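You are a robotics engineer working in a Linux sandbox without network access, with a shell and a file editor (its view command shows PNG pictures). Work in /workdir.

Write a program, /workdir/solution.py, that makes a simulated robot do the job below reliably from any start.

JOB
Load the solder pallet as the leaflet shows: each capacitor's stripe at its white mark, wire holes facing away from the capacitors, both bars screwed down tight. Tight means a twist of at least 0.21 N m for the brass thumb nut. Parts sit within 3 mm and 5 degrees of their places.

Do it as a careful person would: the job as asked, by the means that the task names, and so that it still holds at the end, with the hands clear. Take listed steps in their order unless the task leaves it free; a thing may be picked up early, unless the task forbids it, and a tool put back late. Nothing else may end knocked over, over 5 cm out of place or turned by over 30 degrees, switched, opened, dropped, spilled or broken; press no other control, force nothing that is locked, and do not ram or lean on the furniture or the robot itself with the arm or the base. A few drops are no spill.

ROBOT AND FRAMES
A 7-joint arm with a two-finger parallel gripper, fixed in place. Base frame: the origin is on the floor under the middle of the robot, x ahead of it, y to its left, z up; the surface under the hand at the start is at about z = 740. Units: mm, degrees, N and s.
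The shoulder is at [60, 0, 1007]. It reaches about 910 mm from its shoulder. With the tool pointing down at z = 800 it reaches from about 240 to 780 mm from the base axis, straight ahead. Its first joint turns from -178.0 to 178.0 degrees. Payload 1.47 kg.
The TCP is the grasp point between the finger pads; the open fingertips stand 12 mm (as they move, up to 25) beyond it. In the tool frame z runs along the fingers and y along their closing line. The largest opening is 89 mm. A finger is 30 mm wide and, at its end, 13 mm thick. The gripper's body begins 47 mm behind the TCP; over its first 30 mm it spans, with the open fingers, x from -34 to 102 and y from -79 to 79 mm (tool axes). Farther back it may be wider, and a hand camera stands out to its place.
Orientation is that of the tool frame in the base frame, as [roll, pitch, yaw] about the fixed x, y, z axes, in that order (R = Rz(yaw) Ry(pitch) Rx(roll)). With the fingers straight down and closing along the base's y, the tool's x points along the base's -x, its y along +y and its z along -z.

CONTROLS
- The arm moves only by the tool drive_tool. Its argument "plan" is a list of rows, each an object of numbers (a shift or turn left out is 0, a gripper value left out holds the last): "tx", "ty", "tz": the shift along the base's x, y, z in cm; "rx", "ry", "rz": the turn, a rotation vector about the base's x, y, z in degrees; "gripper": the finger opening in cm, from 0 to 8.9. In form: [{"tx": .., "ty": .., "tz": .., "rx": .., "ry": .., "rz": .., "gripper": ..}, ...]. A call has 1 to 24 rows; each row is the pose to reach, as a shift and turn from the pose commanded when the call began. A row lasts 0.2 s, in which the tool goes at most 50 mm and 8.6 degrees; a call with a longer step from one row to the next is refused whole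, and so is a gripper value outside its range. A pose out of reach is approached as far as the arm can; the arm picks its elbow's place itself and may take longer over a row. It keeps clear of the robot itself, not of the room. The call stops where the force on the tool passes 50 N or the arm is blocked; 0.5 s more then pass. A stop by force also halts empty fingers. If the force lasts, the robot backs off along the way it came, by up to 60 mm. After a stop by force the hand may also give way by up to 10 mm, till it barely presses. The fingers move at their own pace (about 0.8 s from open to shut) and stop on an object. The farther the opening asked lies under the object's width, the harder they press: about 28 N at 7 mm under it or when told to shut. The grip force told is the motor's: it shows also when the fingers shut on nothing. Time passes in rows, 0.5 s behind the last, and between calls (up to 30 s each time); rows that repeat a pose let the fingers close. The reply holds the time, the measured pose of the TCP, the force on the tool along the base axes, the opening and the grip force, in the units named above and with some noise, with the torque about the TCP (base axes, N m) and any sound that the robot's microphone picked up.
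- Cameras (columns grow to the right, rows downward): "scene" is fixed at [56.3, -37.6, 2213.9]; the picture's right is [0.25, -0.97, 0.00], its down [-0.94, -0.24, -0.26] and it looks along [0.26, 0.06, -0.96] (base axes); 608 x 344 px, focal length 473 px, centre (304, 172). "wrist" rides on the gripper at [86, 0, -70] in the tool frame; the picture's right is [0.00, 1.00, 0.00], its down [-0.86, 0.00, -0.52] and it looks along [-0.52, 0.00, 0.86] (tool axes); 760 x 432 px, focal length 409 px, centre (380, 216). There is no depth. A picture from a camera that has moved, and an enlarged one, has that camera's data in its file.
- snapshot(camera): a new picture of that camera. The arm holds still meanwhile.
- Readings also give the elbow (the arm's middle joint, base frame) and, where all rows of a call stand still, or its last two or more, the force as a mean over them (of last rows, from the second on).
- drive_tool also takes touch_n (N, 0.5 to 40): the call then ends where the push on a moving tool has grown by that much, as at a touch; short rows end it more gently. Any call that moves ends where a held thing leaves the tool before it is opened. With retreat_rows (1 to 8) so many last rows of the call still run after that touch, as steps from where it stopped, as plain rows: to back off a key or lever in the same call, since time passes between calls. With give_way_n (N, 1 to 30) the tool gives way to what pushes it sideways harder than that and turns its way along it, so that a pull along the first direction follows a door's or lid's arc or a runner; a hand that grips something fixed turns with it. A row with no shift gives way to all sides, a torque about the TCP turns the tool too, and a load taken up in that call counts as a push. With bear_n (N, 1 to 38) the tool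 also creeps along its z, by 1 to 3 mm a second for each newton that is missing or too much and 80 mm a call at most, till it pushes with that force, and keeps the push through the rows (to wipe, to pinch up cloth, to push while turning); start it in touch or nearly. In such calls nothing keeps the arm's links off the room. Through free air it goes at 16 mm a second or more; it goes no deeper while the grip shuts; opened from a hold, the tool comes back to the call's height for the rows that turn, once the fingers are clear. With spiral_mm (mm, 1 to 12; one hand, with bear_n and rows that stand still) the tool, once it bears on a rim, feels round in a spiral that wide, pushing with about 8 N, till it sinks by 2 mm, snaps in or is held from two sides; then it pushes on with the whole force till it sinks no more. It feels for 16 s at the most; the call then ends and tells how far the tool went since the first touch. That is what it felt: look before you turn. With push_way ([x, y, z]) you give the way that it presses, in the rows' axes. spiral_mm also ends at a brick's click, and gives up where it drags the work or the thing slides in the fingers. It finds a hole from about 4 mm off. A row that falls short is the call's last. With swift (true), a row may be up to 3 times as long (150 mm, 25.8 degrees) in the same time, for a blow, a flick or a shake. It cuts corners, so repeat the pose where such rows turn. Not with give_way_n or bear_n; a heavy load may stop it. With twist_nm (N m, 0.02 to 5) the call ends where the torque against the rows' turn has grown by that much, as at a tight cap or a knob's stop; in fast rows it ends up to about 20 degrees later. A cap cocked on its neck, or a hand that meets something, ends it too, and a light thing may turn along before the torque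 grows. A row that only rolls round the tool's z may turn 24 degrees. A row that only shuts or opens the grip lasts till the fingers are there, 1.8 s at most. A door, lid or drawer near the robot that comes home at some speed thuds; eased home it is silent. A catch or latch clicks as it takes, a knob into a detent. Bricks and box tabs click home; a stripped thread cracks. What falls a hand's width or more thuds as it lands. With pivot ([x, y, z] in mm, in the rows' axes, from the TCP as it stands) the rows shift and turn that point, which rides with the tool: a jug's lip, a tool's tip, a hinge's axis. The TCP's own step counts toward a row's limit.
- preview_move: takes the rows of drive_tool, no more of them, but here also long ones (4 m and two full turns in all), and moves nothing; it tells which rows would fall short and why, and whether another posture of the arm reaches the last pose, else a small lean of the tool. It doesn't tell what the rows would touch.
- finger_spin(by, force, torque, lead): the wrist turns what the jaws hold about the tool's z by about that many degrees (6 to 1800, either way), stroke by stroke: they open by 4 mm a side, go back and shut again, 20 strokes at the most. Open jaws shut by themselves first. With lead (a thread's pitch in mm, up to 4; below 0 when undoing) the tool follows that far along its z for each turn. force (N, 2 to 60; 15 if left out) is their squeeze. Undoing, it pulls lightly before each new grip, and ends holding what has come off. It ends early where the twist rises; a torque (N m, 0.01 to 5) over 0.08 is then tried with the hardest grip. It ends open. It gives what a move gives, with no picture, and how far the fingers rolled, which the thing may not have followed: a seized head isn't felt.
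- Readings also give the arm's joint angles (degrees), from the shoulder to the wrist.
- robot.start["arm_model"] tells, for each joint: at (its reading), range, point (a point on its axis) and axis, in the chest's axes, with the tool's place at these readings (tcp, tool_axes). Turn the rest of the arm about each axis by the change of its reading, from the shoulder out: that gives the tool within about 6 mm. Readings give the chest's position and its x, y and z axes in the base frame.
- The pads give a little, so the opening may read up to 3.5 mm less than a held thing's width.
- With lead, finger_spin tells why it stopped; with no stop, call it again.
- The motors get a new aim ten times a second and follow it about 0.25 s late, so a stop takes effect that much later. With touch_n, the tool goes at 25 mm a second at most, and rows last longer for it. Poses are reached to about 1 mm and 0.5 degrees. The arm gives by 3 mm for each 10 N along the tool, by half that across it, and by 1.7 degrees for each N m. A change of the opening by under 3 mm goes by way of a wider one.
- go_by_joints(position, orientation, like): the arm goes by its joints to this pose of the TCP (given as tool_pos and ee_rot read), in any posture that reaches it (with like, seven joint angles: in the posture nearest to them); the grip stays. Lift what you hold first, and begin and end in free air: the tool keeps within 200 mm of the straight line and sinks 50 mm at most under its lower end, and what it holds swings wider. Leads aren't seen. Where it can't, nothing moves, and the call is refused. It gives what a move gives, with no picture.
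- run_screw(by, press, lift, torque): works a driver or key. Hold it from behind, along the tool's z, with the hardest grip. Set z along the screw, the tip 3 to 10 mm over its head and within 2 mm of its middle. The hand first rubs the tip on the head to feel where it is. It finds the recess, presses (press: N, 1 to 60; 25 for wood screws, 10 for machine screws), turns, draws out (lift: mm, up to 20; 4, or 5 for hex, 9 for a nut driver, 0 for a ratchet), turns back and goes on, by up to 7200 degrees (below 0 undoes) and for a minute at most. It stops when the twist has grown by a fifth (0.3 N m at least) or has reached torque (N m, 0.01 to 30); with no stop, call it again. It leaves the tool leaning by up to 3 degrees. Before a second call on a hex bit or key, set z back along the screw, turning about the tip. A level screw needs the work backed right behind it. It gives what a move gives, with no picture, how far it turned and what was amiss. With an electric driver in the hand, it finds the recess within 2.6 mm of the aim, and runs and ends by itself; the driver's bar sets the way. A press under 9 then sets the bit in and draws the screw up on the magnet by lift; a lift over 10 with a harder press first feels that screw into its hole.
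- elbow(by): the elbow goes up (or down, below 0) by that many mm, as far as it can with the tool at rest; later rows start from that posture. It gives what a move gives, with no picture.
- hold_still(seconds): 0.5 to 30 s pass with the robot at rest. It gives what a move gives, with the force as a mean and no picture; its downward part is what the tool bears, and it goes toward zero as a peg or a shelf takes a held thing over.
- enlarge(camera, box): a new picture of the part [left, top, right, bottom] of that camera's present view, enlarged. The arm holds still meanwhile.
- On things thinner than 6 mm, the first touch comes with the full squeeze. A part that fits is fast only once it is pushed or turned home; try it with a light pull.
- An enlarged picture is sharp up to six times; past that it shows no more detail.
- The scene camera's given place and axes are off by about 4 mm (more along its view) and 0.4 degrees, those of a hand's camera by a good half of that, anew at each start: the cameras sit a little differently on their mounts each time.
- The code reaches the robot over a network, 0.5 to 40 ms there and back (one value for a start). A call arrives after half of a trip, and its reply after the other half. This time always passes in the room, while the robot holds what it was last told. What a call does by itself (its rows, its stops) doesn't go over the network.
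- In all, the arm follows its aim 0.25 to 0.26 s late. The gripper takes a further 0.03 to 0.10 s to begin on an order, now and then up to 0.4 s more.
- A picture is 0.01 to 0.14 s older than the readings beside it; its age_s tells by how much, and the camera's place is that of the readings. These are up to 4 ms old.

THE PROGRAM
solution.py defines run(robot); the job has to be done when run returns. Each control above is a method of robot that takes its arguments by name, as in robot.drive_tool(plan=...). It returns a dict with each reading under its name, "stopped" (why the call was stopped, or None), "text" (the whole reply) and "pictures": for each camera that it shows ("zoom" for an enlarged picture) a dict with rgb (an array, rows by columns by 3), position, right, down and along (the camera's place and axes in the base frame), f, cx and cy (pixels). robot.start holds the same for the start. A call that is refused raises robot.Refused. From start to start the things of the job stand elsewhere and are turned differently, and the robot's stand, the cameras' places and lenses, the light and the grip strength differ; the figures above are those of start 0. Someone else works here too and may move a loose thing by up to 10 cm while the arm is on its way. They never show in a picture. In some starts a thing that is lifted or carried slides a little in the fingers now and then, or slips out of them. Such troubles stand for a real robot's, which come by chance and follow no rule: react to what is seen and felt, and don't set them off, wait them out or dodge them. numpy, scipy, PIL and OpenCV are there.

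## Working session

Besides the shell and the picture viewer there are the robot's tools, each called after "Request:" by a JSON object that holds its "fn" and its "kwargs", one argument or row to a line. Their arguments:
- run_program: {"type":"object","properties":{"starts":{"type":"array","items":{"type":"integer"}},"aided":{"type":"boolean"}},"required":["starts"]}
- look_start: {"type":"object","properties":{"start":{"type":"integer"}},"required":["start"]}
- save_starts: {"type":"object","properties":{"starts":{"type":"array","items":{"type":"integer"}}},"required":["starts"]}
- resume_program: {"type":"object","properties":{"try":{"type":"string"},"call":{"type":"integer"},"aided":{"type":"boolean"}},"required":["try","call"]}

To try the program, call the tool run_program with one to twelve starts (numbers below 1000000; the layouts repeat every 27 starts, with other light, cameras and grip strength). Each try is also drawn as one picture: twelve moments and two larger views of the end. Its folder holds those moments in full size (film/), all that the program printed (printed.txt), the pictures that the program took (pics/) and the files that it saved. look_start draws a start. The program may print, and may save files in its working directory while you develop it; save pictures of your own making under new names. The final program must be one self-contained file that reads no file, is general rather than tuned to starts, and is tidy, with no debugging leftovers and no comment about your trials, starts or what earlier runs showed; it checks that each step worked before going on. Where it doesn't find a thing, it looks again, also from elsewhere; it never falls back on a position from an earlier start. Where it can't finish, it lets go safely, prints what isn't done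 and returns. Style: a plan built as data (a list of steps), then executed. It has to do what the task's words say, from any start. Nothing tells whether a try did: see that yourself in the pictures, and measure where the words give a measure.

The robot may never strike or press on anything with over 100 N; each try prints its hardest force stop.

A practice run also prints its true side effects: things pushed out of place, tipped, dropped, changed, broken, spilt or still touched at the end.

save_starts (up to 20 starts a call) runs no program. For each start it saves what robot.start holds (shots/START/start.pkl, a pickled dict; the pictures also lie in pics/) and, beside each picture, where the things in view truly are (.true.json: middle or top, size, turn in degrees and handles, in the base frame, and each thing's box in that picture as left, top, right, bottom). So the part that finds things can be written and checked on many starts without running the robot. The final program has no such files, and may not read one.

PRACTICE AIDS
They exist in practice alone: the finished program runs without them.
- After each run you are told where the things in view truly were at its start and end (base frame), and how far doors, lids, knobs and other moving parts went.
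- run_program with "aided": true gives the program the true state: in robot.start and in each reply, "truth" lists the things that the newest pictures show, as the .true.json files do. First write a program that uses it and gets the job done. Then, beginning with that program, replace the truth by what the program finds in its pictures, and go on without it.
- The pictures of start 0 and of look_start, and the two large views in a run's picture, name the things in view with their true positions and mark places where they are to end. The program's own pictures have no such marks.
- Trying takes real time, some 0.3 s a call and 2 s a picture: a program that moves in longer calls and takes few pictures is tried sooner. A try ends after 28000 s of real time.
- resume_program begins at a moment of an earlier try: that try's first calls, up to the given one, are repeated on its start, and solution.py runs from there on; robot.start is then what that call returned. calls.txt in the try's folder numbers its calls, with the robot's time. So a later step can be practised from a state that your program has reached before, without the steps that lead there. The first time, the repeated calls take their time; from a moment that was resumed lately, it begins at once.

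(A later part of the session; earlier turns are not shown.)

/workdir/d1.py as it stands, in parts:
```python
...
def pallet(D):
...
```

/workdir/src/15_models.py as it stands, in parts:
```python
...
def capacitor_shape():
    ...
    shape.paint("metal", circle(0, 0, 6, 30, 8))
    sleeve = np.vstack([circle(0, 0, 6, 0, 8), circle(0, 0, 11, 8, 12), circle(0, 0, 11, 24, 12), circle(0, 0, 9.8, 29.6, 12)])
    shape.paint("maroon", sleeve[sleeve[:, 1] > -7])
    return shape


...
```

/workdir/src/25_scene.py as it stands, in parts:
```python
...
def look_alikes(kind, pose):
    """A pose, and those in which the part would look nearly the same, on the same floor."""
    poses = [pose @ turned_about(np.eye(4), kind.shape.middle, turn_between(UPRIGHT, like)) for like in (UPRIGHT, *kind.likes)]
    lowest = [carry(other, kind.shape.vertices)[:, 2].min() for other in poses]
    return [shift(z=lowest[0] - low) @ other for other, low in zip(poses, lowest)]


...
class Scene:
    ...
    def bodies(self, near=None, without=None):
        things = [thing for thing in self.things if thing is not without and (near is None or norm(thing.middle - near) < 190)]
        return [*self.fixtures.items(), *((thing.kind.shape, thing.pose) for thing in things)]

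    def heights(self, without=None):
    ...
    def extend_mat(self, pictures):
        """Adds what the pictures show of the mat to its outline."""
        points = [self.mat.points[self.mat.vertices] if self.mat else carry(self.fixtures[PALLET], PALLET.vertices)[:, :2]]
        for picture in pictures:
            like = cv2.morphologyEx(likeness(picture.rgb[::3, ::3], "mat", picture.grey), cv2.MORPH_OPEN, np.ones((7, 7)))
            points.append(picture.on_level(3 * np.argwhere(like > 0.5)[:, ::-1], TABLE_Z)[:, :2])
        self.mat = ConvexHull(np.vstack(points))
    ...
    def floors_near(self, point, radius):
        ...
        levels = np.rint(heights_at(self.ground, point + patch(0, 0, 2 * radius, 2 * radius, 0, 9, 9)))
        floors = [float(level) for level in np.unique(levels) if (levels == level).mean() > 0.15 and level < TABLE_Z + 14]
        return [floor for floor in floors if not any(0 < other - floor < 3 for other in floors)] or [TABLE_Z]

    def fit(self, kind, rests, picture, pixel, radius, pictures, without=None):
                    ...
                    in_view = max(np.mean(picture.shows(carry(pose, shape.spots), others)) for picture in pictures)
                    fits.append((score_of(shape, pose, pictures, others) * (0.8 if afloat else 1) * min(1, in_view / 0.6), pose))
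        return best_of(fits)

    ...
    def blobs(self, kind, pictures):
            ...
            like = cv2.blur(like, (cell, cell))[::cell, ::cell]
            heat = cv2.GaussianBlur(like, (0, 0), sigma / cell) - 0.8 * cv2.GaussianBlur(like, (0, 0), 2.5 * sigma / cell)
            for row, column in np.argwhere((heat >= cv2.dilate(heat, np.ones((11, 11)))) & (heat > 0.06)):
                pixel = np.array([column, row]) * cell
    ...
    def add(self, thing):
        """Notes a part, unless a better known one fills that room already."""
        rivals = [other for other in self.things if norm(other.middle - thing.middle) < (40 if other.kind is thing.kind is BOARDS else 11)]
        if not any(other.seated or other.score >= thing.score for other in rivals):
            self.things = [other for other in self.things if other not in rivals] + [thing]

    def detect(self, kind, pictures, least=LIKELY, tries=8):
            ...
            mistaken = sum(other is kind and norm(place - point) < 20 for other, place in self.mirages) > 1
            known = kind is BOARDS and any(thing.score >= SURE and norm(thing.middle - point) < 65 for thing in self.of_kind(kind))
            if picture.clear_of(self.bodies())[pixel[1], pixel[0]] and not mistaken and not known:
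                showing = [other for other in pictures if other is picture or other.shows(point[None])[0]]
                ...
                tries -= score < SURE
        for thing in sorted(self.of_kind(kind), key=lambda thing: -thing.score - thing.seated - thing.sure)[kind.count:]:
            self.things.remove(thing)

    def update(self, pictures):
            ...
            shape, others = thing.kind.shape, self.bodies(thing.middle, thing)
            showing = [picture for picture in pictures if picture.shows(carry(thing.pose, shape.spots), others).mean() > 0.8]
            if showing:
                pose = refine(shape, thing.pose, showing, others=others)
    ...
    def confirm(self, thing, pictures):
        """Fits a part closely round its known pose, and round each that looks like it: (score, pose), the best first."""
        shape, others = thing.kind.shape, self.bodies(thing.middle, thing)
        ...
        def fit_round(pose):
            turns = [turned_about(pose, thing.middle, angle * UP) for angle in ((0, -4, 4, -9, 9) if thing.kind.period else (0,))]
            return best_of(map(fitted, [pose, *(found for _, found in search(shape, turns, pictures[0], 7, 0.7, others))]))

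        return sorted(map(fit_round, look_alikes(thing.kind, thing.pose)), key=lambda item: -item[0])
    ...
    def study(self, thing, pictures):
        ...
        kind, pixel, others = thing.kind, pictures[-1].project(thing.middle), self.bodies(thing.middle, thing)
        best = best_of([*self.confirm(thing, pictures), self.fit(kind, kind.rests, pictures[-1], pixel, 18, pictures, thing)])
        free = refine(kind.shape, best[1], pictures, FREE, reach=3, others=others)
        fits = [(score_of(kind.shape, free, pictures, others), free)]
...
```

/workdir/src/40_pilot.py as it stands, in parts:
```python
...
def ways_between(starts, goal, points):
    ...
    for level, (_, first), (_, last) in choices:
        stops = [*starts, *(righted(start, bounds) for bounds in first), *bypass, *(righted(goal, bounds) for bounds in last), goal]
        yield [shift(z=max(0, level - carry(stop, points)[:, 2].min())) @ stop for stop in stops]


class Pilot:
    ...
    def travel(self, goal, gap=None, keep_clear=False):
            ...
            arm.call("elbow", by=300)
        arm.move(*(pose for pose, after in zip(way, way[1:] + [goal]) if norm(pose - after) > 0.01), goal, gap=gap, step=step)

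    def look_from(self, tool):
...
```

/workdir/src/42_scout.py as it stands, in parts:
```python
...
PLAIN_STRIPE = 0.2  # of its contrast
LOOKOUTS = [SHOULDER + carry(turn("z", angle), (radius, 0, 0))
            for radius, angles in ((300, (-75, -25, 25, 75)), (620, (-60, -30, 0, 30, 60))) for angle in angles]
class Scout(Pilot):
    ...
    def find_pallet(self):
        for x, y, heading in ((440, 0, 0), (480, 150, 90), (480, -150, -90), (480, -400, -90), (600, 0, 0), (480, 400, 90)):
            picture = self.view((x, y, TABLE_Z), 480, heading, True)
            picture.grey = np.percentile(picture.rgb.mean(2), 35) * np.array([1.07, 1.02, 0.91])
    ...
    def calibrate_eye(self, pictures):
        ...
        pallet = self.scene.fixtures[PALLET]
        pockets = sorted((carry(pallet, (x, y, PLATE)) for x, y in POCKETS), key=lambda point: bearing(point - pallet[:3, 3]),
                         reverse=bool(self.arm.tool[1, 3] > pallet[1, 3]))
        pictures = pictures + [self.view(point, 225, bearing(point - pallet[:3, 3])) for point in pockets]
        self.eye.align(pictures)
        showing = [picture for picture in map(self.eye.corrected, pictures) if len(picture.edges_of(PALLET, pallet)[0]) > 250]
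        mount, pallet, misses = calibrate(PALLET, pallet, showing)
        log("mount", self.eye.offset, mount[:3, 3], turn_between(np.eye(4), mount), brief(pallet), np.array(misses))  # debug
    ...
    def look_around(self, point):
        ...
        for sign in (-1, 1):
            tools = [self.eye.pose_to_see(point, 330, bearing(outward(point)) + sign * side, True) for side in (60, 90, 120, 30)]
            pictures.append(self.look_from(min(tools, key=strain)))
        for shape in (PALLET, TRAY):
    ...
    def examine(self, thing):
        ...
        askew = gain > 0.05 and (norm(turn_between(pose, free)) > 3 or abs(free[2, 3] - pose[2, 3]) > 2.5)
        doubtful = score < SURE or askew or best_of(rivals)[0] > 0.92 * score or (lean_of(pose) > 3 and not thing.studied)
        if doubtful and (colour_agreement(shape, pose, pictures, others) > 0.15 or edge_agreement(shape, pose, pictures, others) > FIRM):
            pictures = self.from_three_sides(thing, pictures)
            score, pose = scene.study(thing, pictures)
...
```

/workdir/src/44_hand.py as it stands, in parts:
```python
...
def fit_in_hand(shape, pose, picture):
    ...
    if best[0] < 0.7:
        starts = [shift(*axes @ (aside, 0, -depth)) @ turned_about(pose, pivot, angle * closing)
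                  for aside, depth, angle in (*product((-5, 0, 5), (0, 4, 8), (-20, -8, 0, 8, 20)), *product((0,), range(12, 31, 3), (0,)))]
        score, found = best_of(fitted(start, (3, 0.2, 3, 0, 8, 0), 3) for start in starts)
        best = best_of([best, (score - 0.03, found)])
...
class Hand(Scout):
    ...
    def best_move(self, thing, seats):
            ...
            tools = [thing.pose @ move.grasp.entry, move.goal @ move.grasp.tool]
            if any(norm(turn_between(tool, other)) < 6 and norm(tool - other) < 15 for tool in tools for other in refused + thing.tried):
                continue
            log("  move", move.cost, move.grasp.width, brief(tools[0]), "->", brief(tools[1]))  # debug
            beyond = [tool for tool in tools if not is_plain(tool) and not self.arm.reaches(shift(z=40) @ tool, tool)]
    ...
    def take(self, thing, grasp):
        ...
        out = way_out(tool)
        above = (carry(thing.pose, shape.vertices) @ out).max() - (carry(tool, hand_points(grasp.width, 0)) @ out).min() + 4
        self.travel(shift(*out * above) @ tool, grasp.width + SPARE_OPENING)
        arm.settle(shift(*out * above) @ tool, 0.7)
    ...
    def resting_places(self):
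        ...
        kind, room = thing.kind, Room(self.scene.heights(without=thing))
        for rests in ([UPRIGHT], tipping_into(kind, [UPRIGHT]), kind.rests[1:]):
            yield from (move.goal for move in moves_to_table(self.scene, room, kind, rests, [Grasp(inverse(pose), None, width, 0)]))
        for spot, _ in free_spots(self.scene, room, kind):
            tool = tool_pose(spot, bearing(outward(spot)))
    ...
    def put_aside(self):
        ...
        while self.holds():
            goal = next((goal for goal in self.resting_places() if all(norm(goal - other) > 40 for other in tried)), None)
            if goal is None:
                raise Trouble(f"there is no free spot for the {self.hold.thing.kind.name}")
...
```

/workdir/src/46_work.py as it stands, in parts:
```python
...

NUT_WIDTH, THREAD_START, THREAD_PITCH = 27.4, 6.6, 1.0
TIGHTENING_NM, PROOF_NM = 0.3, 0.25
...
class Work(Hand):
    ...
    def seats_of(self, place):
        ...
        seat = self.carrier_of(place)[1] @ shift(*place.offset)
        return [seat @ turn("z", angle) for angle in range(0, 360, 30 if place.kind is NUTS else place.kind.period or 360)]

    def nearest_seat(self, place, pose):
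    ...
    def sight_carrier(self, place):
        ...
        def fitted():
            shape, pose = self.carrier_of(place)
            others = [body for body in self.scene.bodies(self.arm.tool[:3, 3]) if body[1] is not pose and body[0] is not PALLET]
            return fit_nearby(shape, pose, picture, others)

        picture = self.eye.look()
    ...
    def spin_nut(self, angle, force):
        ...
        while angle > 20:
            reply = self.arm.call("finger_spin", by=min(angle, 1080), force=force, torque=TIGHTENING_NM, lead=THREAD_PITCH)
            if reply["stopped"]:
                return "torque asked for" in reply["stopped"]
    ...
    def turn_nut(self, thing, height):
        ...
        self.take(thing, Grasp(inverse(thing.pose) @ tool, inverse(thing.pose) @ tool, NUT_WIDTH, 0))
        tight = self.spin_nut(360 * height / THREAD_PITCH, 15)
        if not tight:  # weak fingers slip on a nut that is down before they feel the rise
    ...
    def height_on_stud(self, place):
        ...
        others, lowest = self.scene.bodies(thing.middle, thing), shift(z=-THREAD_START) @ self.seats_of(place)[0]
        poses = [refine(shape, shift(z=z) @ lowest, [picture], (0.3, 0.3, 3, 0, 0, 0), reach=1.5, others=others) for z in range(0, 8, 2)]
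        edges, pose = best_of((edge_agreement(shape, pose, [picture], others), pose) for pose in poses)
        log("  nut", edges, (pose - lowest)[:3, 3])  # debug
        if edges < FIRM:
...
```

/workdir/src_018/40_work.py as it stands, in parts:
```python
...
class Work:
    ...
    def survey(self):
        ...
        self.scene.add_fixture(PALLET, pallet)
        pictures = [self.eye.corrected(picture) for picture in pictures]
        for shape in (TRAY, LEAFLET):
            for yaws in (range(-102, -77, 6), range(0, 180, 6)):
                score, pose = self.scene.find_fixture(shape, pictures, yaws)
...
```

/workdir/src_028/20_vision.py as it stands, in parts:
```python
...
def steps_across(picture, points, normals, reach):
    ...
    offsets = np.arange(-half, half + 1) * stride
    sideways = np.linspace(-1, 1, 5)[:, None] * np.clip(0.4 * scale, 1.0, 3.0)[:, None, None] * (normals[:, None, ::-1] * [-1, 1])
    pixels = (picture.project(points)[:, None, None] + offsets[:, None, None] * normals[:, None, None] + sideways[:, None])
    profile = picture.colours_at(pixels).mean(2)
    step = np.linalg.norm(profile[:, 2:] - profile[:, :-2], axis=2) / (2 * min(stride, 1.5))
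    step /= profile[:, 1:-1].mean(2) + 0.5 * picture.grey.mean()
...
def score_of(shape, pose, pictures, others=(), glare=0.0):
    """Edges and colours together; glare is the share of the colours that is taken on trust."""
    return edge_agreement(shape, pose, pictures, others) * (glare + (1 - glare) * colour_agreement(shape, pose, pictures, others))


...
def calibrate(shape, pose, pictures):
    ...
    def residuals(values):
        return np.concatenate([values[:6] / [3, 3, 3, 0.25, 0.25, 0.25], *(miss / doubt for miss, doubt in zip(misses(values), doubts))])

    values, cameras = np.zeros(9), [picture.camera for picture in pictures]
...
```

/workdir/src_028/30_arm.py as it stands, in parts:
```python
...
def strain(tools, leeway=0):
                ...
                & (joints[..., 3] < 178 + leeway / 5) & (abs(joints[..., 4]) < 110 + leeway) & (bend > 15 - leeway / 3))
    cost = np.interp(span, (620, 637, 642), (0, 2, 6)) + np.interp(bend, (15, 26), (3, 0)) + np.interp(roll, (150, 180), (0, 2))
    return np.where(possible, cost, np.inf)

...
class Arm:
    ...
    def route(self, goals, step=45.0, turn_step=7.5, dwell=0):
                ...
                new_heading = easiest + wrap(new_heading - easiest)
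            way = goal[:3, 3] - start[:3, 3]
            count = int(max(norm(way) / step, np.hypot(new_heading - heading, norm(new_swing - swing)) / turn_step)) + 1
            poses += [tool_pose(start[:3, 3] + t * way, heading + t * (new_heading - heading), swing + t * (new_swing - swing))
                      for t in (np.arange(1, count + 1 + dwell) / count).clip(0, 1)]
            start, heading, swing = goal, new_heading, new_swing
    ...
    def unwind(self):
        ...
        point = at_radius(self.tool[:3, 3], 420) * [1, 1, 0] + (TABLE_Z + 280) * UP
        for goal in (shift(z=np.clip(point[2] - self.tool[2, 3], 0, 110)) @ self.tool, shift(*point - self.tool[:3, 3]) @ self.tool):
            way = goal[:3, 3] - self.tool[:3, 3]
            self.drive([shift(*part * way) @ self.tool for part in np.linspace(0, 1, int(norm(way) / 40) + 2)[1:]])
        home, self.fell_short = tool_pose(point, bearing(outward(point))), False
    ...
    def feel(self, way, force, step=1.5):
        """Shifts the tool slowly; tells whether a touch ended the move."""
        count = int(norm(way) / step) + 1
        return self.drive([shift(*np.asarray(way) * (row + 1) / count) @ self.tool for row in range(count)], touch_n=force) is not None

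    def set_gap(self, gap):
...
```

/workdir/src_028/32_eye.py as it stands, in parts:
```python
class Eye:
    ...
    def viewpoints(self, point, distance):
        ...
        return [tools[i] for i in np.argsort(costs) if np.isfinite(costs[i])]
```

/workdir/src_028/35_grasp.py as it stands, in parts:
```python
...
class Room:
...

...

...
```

```bash
cd /workdir && export OMP_NUM_THREADS=1 OPENBLAS_NUM_THREADS=1 && cp -r src src_028b && cat o1.txt o2.txt > survey_before.txt && cat > tidy1.py <<'E'
from ed import sub
sub('15_models.py','''    sleeve = np.vstack([circle(0, 0, 6, 0, 8), circle(0, 0, 11, 8, 12), circle(0, 0, 11, 24, 12), circle(0, 0, 9.8, 29.6, 12)])
''','''    sleeve = np.vstack([circle(0, 0, *ring) for ring in ((6, 0, 8), (11, 8, 12), (11, 24, 12), (9.8, 29.6, 12))])
''')
f='20_vision.py'
sub(f,'''    sideways = np.linspace(-1, 1, 5)[:, None] * np.clip(0.4 * scale, 1.0, 3.0)[:, None, None] * (normals[:, None, ::-1] * [-1, 1])
    pixels = (picture.project(points)[:, None, None] + offsets[:, None, None] * normals[:, None, None] + sideways[:, None])
    profile = picture.colours_at(pixels).mean(2)
''','''    along = np.clip(0.4 * scale, 1.0, 3.0)[:, None] * normals[:, ::-1] * [-1, 1]
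    across = picture.project(points)[:, None] + offsets[:, None] * normals[:, None]
    profile = picture.colours_at(across[:, :, None] + np.linspace(-1, 1, 5)[:, None] * along[:, None, None]).mean(2)
''')
sub(f,'''    return edge_agreement(shape, pose, pictures, others) * (glare + (1 - glare) * colour_agreement(shape, pose, pictures, others))
''','''    colours = colour_agreement(shape, pose, pictures, others)
    return edge_agreement(shape, pose, pictures, others) * (glare + (1 - glare) * colours)
''')
sub(f,'''        return np.concatenate([values[:6] / [3, 3, 3, 0.25, 0.25, 0.25], *(miss / doubt for miss, doubt in zip(misses(values), doubts))])
''','''        weighted = [miss / doubt for miss, doubt in zip(misses(values), doubts)]
        return np.concatenate([values[:6] / [3, 3, 3, 0.25, 0.25, 0.25], *weighted])
''')
f='25_scene.py'
sub(f,'''    poses = [pose @ turned_about(np.eye(4), kind.shape.middle, turn_between(UPRIGHT, like)) for like in (UPRIGHT, *kind.likes)]
''','''    poses = [pose @ shift(*kind.shape.middle) @ like @ shift(*-kind.shape.middle) for like in (UPRIGHT, *kind.likes)]
''')
sub(f,'''        things = [thing for thing in self.things if thing is not without and (near is None or norm(thing.middle - near) < 190)]
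        return [*self.fixtures.items(), *((thing.kind.shape, thing.pose) for thing in things)]
''','''        things = [thing for thing in self.things if near is None or norm(thing.middle - near) < 190]
        return [*self.fixtures.items(), *((thing.kind.shape, thing.pose) for thing in things if thing is not without)]
''')
sub(f,'''        points = [self.mat.points[self.mat.vertices] if self.mat else carry(self.fixtures[PALLET], PALLET.vertices)[:, :2]]
        for picture in pictures:
            like = cv2.morphologyEx(likeness(picture.rgb[::3, ::3], "mat", picture.grey), cv2.MORPH_OPEN, np.ones((7, 7)))
''','''        pallet = carry(self.fixtures[PALLET], PALLET.vertices)[:, :2]
        points = [self.mat.points[self.mat.vertices] if self.mat else pallet]
        for picture in pictures:
            like = likeness(picture.rgb[::3, ::3], "mat", picture.grey)
            like = cv2.morphologyEx(like, cv2.MORPH_OPEN, np.ones((7, 7)))
''')
sub(f,'''        floors = [float(level) for level in np.unique(levels) if (levels == level).mean() > 0.15 and level < TABLE_Z + 14]
''','''        floors = [float(level) for level in np.unique(levels[levels < TABLE_Z + 14]) if (levels == level).mean() > 0.15]
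''')
sub(f,'''                    fits.append((score_of(shape, pose, pictures, others) * (0.8 if afloat else 1) * min(1, in_view / 0.6), pose))
''','''                    trust = (0.8 if afloat else 1) * min(1, in_view / 0.6)
                    fits.append((trust * score_of(shape, pose, pictures, others), pose))
''')
sub(f,'''            heat = cv2.GaussianBlur(like, (0, 0), sigma / cell) - 0.8 * cv2.GaussianBlur(like, (0, 0), 2.5 * sigma / cell)
''','''            centre, surround = (cv2.GaussianBlur(like, (0, 0), width * sigma / cell) for width in (1, 2.5))
            heat = centre - 0.8 * surround
''')
sub(f,'''        rivals = [other for other in self.things if norm(other.middle - thing.middle) < (40 if other.kind is thing.kind is BOARDS else 11)]
''','''        rivals = [other for other in self.things
                  if norm(other.middle - thing.middle) < (40 if other.kind is thing.kind is BOARDS else 11)]
''')
sub(f,'''            known = kind is BOARDS and any(thing.score >= SURE and norm(thing.middle - point) < 65 for thing in self.of_kind(kind))
''','''            known = kind is BOARDS and any(thing.sure and norm(thing.middle - point) < 65 for thing in self.of_kind(kind))
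'''.replace("known = kind is BOARDS and any(thing.sure and norm(thing.middle - point) < 65 for thing in self.of_kind(kind))",
 "known = kind is BOARDS and any(board.sure and norm(board.middle - point) < 65\n                                           for board in self.of_kind(kind))"))
sub(f,'''        for thing in sorted(self.of_kind(kind), key=lambda thing: -thing.score - thing.seated - thing.sure)[kind.count:]:
            self.things.remove(thing)
''','''        ranking = sorted(self.of_kind(kind), key=lambda thing: (thing.seated, thing.sure, thing.score), reverse=True)
        self.things = [thing for thing in self.things if thing not in ranking[kind.count:]]
''')
sub(f,'''            showing = [picture for picture in pictures if picture.shows(carry(thing.pose, shape.spots), others).mean() > 0.8]
''','''            spots = carry(thing.pose, shape.spots)
            showing = [picture for picture in pictures if picture.shows(spots, others).mean() > 0.8]
''')
sub(f,'"""Fits a part closely round its known pose, and round each that looks like it: (score, pose), the best first."""','"""Fits a part closely round its known pose and each that looks like it: (score, pose), the best first."""')
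sub(f,'''            turns = [turned_about(pose, thing.middle, angle * UP) for angle in ((0, -4, 4, -9, 9) if thing.kind.period else (0,))]
            return best_of(map(fitted, [pose, *(found for _, found in search(shape, turns, pictures[0], 7, 0.7, others))]))
''','''            angles = (0, -4, 4, -9, 9) if thing.kind.period else (0,)
            turns = [turned_about(pose, thing.middle, angle * UP) for angle in angles]
            starts = [start for _, start in search(shape, turns, pictures[0], 7, 0.7, others)]
            return best_of(map(fitted, [pose, *starts]))
''')
sub(f,'''        best = best_of([*self.confirm(thing, pictures), self.fit(kind, kind.rests, pictures[-1], pixel, 18, pictures, thing)])
''','''        at_rest = self.fit(kind, kind.rests, pictures[-1], pixel, 18, pictures, thing)
        best = best_of([*self.confirm(thing, pictures), at_rest])
''')
f='30_arm.py'
sub(f,'''    cost = np.interp(span, (620, 637, 642), (0, 2, 6)) + np.interp(bend, (15, 26), (3, 0)) + np.interp(roll, (150, 180), (0, 2))
''','''    cost = (np.interp(span, (620, 637, 642), (0, 2, 6)) + np.interp(bend, (15, 26), (3, 0))
            + np.interp(roll, (150, 180), (0, 2)))
''')
sub(f,'''            way = goal[:3, 3] - start[:3, 3]
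            count = int(max(norm(way) / step, np.hypot(new_heading - heading, norm(new_swing - swing)) / turn_step)) + 1
            poses += [tool_pose(start[:3, 3] + t * way, heading + t * (new_heading - heading), swing + t * (new_swing - swing))
''','''            way, turning, swinging = goal[:3, 3] - start[:3, 3], new_heading - heading, new_swing - swing
            count = int(max(norm(way) / step, np.hypot(turning, norm(swinging)) / turn_step)) + 1
            poses += [tool_pose(start[:3, 3] + t * way, heading + t * turning, swing + t * swinging)
''')
sub(f,'''        for goal in (shift(z=np.clip(point[2] - self.tool[2, 3], 0, 110)) @ self.tool, shift(*point - self.tool[:3, 3]) @ self.tool):
            way = goal[:3, 3] - self.tool[:3, 3]
''','''        for goal in (self.tool[:3, 3] + np.clip(point[2] - self.tool[2, 3], 0, 110) * UP, point):
            way = goal - self.tool[:3, 3]
''')
sub(f,'''        count = int(norm(way) / step) + 1
        return self.drive([shift(*np.asarray(way) * (row + 1) / count) @ self.tool for row in range(count)], touch_n=force) is not None
''','''        parts = np.linspace(0, 1, int(norm(way) / step) + 2)[1:]
        return self.drive([shift(*part * way) @ self.tool for part in parts], touch_n=force) is not None
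''')
sub('32_eye.py','''        costs = strain(tools) + [(180 - lean_of(tool)) / 15 + norm(turn_between(self.arm.tool, tool)) / 90 for tool in tools]
''','''        costs = strain(tools) + [(180 - lean_of(tool)) / 15 + norm(turn_between(self.arm.tool, tool)) / 90
                                 for tool in tools]
''')
f='35_grasp.py'
sub(f,'''        face = face[np.all([kind.shape.contains(face + side * (width / 2 - 0.5) * closing[:3, 1]) for side in (-1, 1)], 0)]
''','''        to_pad = (width / 2 - 0.5) * closing[:3, 1]
        face = face[kind.shape.contains(face - to_pad) & kind.shape.contains(face + to_pad)]
''')
sub(f,'''        self.grown = [cv2.dilate(heights, cv2.getStructuringElement(cv2.MORPH_ELLIPSE, (int(2 * margin) | 1,) * 2)) + HEADROOM
                      for margin, _ in MARGINS]
''','''        discs = [cv2.getStructuringElement(cv2.MORPH_ELLIPSE, (int(2 * margin) | 1,) * 2) for margin, _ in MARGINS]
        self.grown = [cv2.dilate(heights, disc) + HEADROOM for disc in discs]
''')
sub(f,'''        costs = np.where(lean < MOST_LEAN, (lean / 25) ** 2 + np.maximum(strain(tools), strain(shift(z=40) @ tools)), np.inf)
''','''        strains = np.maximum(strain(tools), strain(shift(z=40) @ tools))
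        costs = np.where(lean < MOST_LEAN, (lean / 25) ** 2 + strains, np.inf)
''')
sub(f,'''        moves += [Move(grasp.cost + cost + extra, grasp, goal) for grasp, cost in zip(grasps, costs) if np.isfinite(cost)]
''','''        moves += [Move(grasp.cost + cost + extra, grasp, goal) for grasp, cost in zip(grasps, costs) if cost < np.inf]
''')
sub(f,'''            tool = lying @ grasp.tool
            lean = 180 - lean_of(tool)
            if lean < MOST_LEAN and carry(tool, hand_points(grasp.width, grasp.width + SPARE_OPENING))[:, 2].min() > HEADROOM:
''','''            tool, hand = lying @ grasp.tool, hand_points(grasp.width, grasp.width + SPARE_OPENING)
            lean = 180 - lean_of(tool)
            if lean < MOST_LEAN and carry(tool, hand)[:, 2].min() > HEADROOM:
''')
f='40_pilot.py'
sub(f,'''        stops = [*starts, *(righted(start, bounds) for bounds in first), *bypass, *(righted(goal, bounds) for bounds in last), goal]
''','''        stops = [*starts, *(righted(start, bounds) for bounds in first), *bypass,
                 *(righted(goal, bounds) for bounds in last), goal]
''')
sub(f,'''        arm.move(*(pose for pose, after in zip(way, way[1:] + [goal]) if norm(pose - after) > 0.01), goal, gap=gap, step=step)
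''','''        distinct = [pose for pose, after in zip(way, way[1:] + [goal]) if norm(pose - after) > 0.01]
        arm.move(*distinct, goal, gap=gap, step=step)
''')
f='42_scout.py'
sub(f,'''        for x, y, heading in ((440, 0, 0), (480, 150, 90), (480, -150, -90), (480, -400, -90), (600, 0, 0), (480, 400, 90)):
''','''        for x, y, heading in FIRST_LOOKS:
''')
sub(f,'''LOOKOUTS = [''','''FIRST_LOOKS = ((440, 0, 0), (480, 150, 90), (480, -150, -90), (480, -400, -90), (600, 0, 0), (480, 400, 90))
LOOKOUTS = [''')
sub(f,'''        pockets = sorted((carry(pallet, (x, y, PLATE)) for x, y in POCKETS), key=lambda point: bearing(point - pallet[:3, 3]),
                         reverse=bool(self.arm.tool[1, 3] > pallet[1, 3]))
''','''        pockets = [carry(pallet, (x, y, PLATE)) for x, y in POCKETS]
        pockets.sort(key=lambda point: bearing(point - pallet[:3, 3]), reverse=bool(self.arm.tool[1, 3] > pallet[1, 3]))
''')
sub(f,'''        showing = [picture for picture in map(self.eye.corrected, pictures) if len(picture.edges_of(PALLET, pallet)[0]) > 250]
''','''        pictures = [self.eye.corrected(picture) for picture in pictures]
        showing = [picture for picture in pictures if len(picture.edges_of(PALLET, pallet)[0]) > 250]
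''')
sub(f,'''            tools = [self.eye.pose_to_see(point, 330, bearing(outward(point)) + sign * side, True) for side in (60, 90, 120, 30)]
''','''            headings = bearing(outward(point)) + sign * np.array([60, 90, 120, 30])
            tools = [self.eye.pose_to_see(point, 330, heading, True) for heading in headings]
''')
sub(f,'''        doubtful = score < SURE or askew or best_of(rivals)[0] > 0.92 * score or (lean_of(pose) > 3 and not thing.studied)
        if doubtful and (colour_agreement(shape, pose, pictures, others) > 0.15 or edge_agreement(shape, pose, pictures, others) > FIRM):
''','''        ambiguous = best_of(rivals)[0] > 0.92 * score or (lean_of(pose) > 3 and not thing.studied)
        present = (colour_agreement(shape, pose, pictures, others) > 0.15
                   or edge_agreement(shape, pose, pictures, others) > FIRM)
        if present and (score < SURE or askew or ambiguous):
''')
f='44_hand.py'
sub(f,'''        starts = [shift(*axes @ (aside, 0, -depth)) @ turned_about(pose, pivot, angle * closing)
                  for aside, depth, angle in (*product((-5, 0, 5), (0, 4, 8), (-20, -8, 0, 8, 20)), *product((0,), range(12, 31, 3), (0,)))]
''','''        slips = [*product((-5, 0, 5), (0, 4, 8), (-20, -8, 0, 8, 20)), *product((0,), range(12, 31, 3), (0,))]
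        starts = [shift(*axes @ (aside, 0, -depth)) @ turned_about(pose, pivot, angle * closing)
                  for aside, depth, angle in slips]
''')
sub(f,'''            if any(norm(turn_between(tool, other)) < 6 and norm(tool - other) < 15 for tool in tools for other in refused + thing.tried):
''','''            if any(norm(turn_between(tool, other)) < 6 and norm(tool - other) < 15
                   for tool, other in product(tools, refused + thing.tried)):
''')
sub(f,'''        above = (carry(thing.pose, shape.vertices) @ out).max() - (carry(tool, hand_points(grasp.width, 0)) @ out).min() + 4
''','''        fingertips = (carry(tool, hand_points(grasp.width, 0)) @ out).min()
        above = (carry(thing.pose, shape.vertices) @ out).max() - fingertips + 4
''')
sub(f,'''        for rests in ([UPRIGHT], tipping_into(kind, [UPRIGHT]), kind.rests[1:]):
            yield from (move.goal for move in moves_to_table(self.scene, room, kind, rests, [Grasp(inverse(pose), None, width, 0)]))
''','''        grasps = [Grasp(inverse(pose), None, width, 0)]
        for rests in ([UPRIGHT], tipping_into(kind, [UPRIGHT]), kind.rests[1:]):
            yield from (move.goal for move in moves_to_table(self.scene, room, kind, rests, grasps))
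''')
sub(f,'''            goal = next((goal for goal in self.resting_places() if all(norm(goal - other) > 40 for other in tried)), None)
''','''            untried = (goal for goal in self.resting_places() if all(norm(goal - other) > 40 for other in tried))
            goal = next(untried, None)
''')
f='46_work.py'
sub(f,'''        return [seat @ turn("z", angle) for angle in range(0, 360, 30 if place.kind is NUTS else place.kind.period or 360)]
''','''        period = 30 if place.kind is NUTS else place.kind.period or 360
        return [seat @ turn("z", angle) for angle in range(0, 360, period)]
''')
sub(f,'''            others = [body for body in self.scene.bodies(self.arm.tool[:3, 3]) if body[1] is not pose and body[0] is not PALLET]
            return fit_nearby(shape, pose, picture, others)
''','''            bodies = self.scene.bodies(self.arm.tool[:3, 3], place.carrier and place.carrier.thing)
            return fit_nearby(shape, pose, picture, [body for body in bodies if body[0] is not PALLET])
''')
sub(f,'''            reply = self.arm.call("finger_spin", by=min(angle, 1080), force=force, torque=TIGHTENING_NM, lead=THREAD_PITCH)
''','''            reply = self.arm.call("finger_spin", by=min(angle, 1080), force=force, torque=TIGHTENING_NM, lead=PITCH)
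''')
sub(f,'NUT_WIDTH, THREAD_START, THREAD_PITCH =','NUT_WIDTH, THREAD_START, PITCH =')
sub(f,'360 * height / THREAD_PITCH','360 * height / PITCH')
sub(f,'''        poses = [refine(shape, shift(z=z) @ lowest, [picture], (0.3, 0.3, 3, 0, 0, 0), reach=1.5, others=others) for z in range(0, 8, 2)]
''','''        poses = [refine(shape, shift(z=z) @ lowest, [picture], (0.3, 0.3, 3, 0, 0, 0), reach=1.5, others=others)
                 for z in range(0, 8, 2)]
''')
E
python tidy1.py && python build.py final && awk 'length>120{print FNR": "length": "$0}' solution.py; python build.py && python chk.py | grep -v "unused local"; grep -n "\.feel(" src/*.py | cut -c1-150;  (timeout 500 python t36.py 0 > o1.txt 2>&1 &) ; timeout 500 python t36.py 1 > o2.txt 2>&1; sleep 12; cat o1.txt o2.txt | sed -E 's/ [0-9]+s / /' > b.txt; sed -E 's/ [0-9]+s / /' survey_before.txt > a.txt; diff a.txt b.txt | cut -c1-250 | head -20
```

```text
2117 lines
2162 lines
unused {'run', '_pickle'}
unused methods set()
src/44_hand.py:70:        arm.feel(-out * above, 6, 4)
src/44_hand.py:129:        if not arm.feel(-33 * UP, 4, 4):
src/44_hand.py:130:            arm.feel(-20 * UP, 4)
src/46_work.py:66:        if not arm.feel(over_rim[:3, 3] - arm.tool[:3, 3], 6, 4):
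src/46_work.py:68:            arm.feel(-(height() + 4) * UP, 5, 1.0)
src/46_work.py:71:                arm.feel(-(height() + 5) * UP, force, 1.0)
30d29
< 028 185 mat [-165. -594.] [451. 592.] least inland 18 spots [(620, -79), (580, -180), (690, 250)]
```

```bash
cd /workdir && tail -1 o1.txt | cut -c1-150; cat o1.txt o2.txt | wc -l
```

```text
028 185 mat [-165. -594.] [451. 592.] 7s least inland 18 spots [(620, -79), (580, -180), (690, 250)]
60
```

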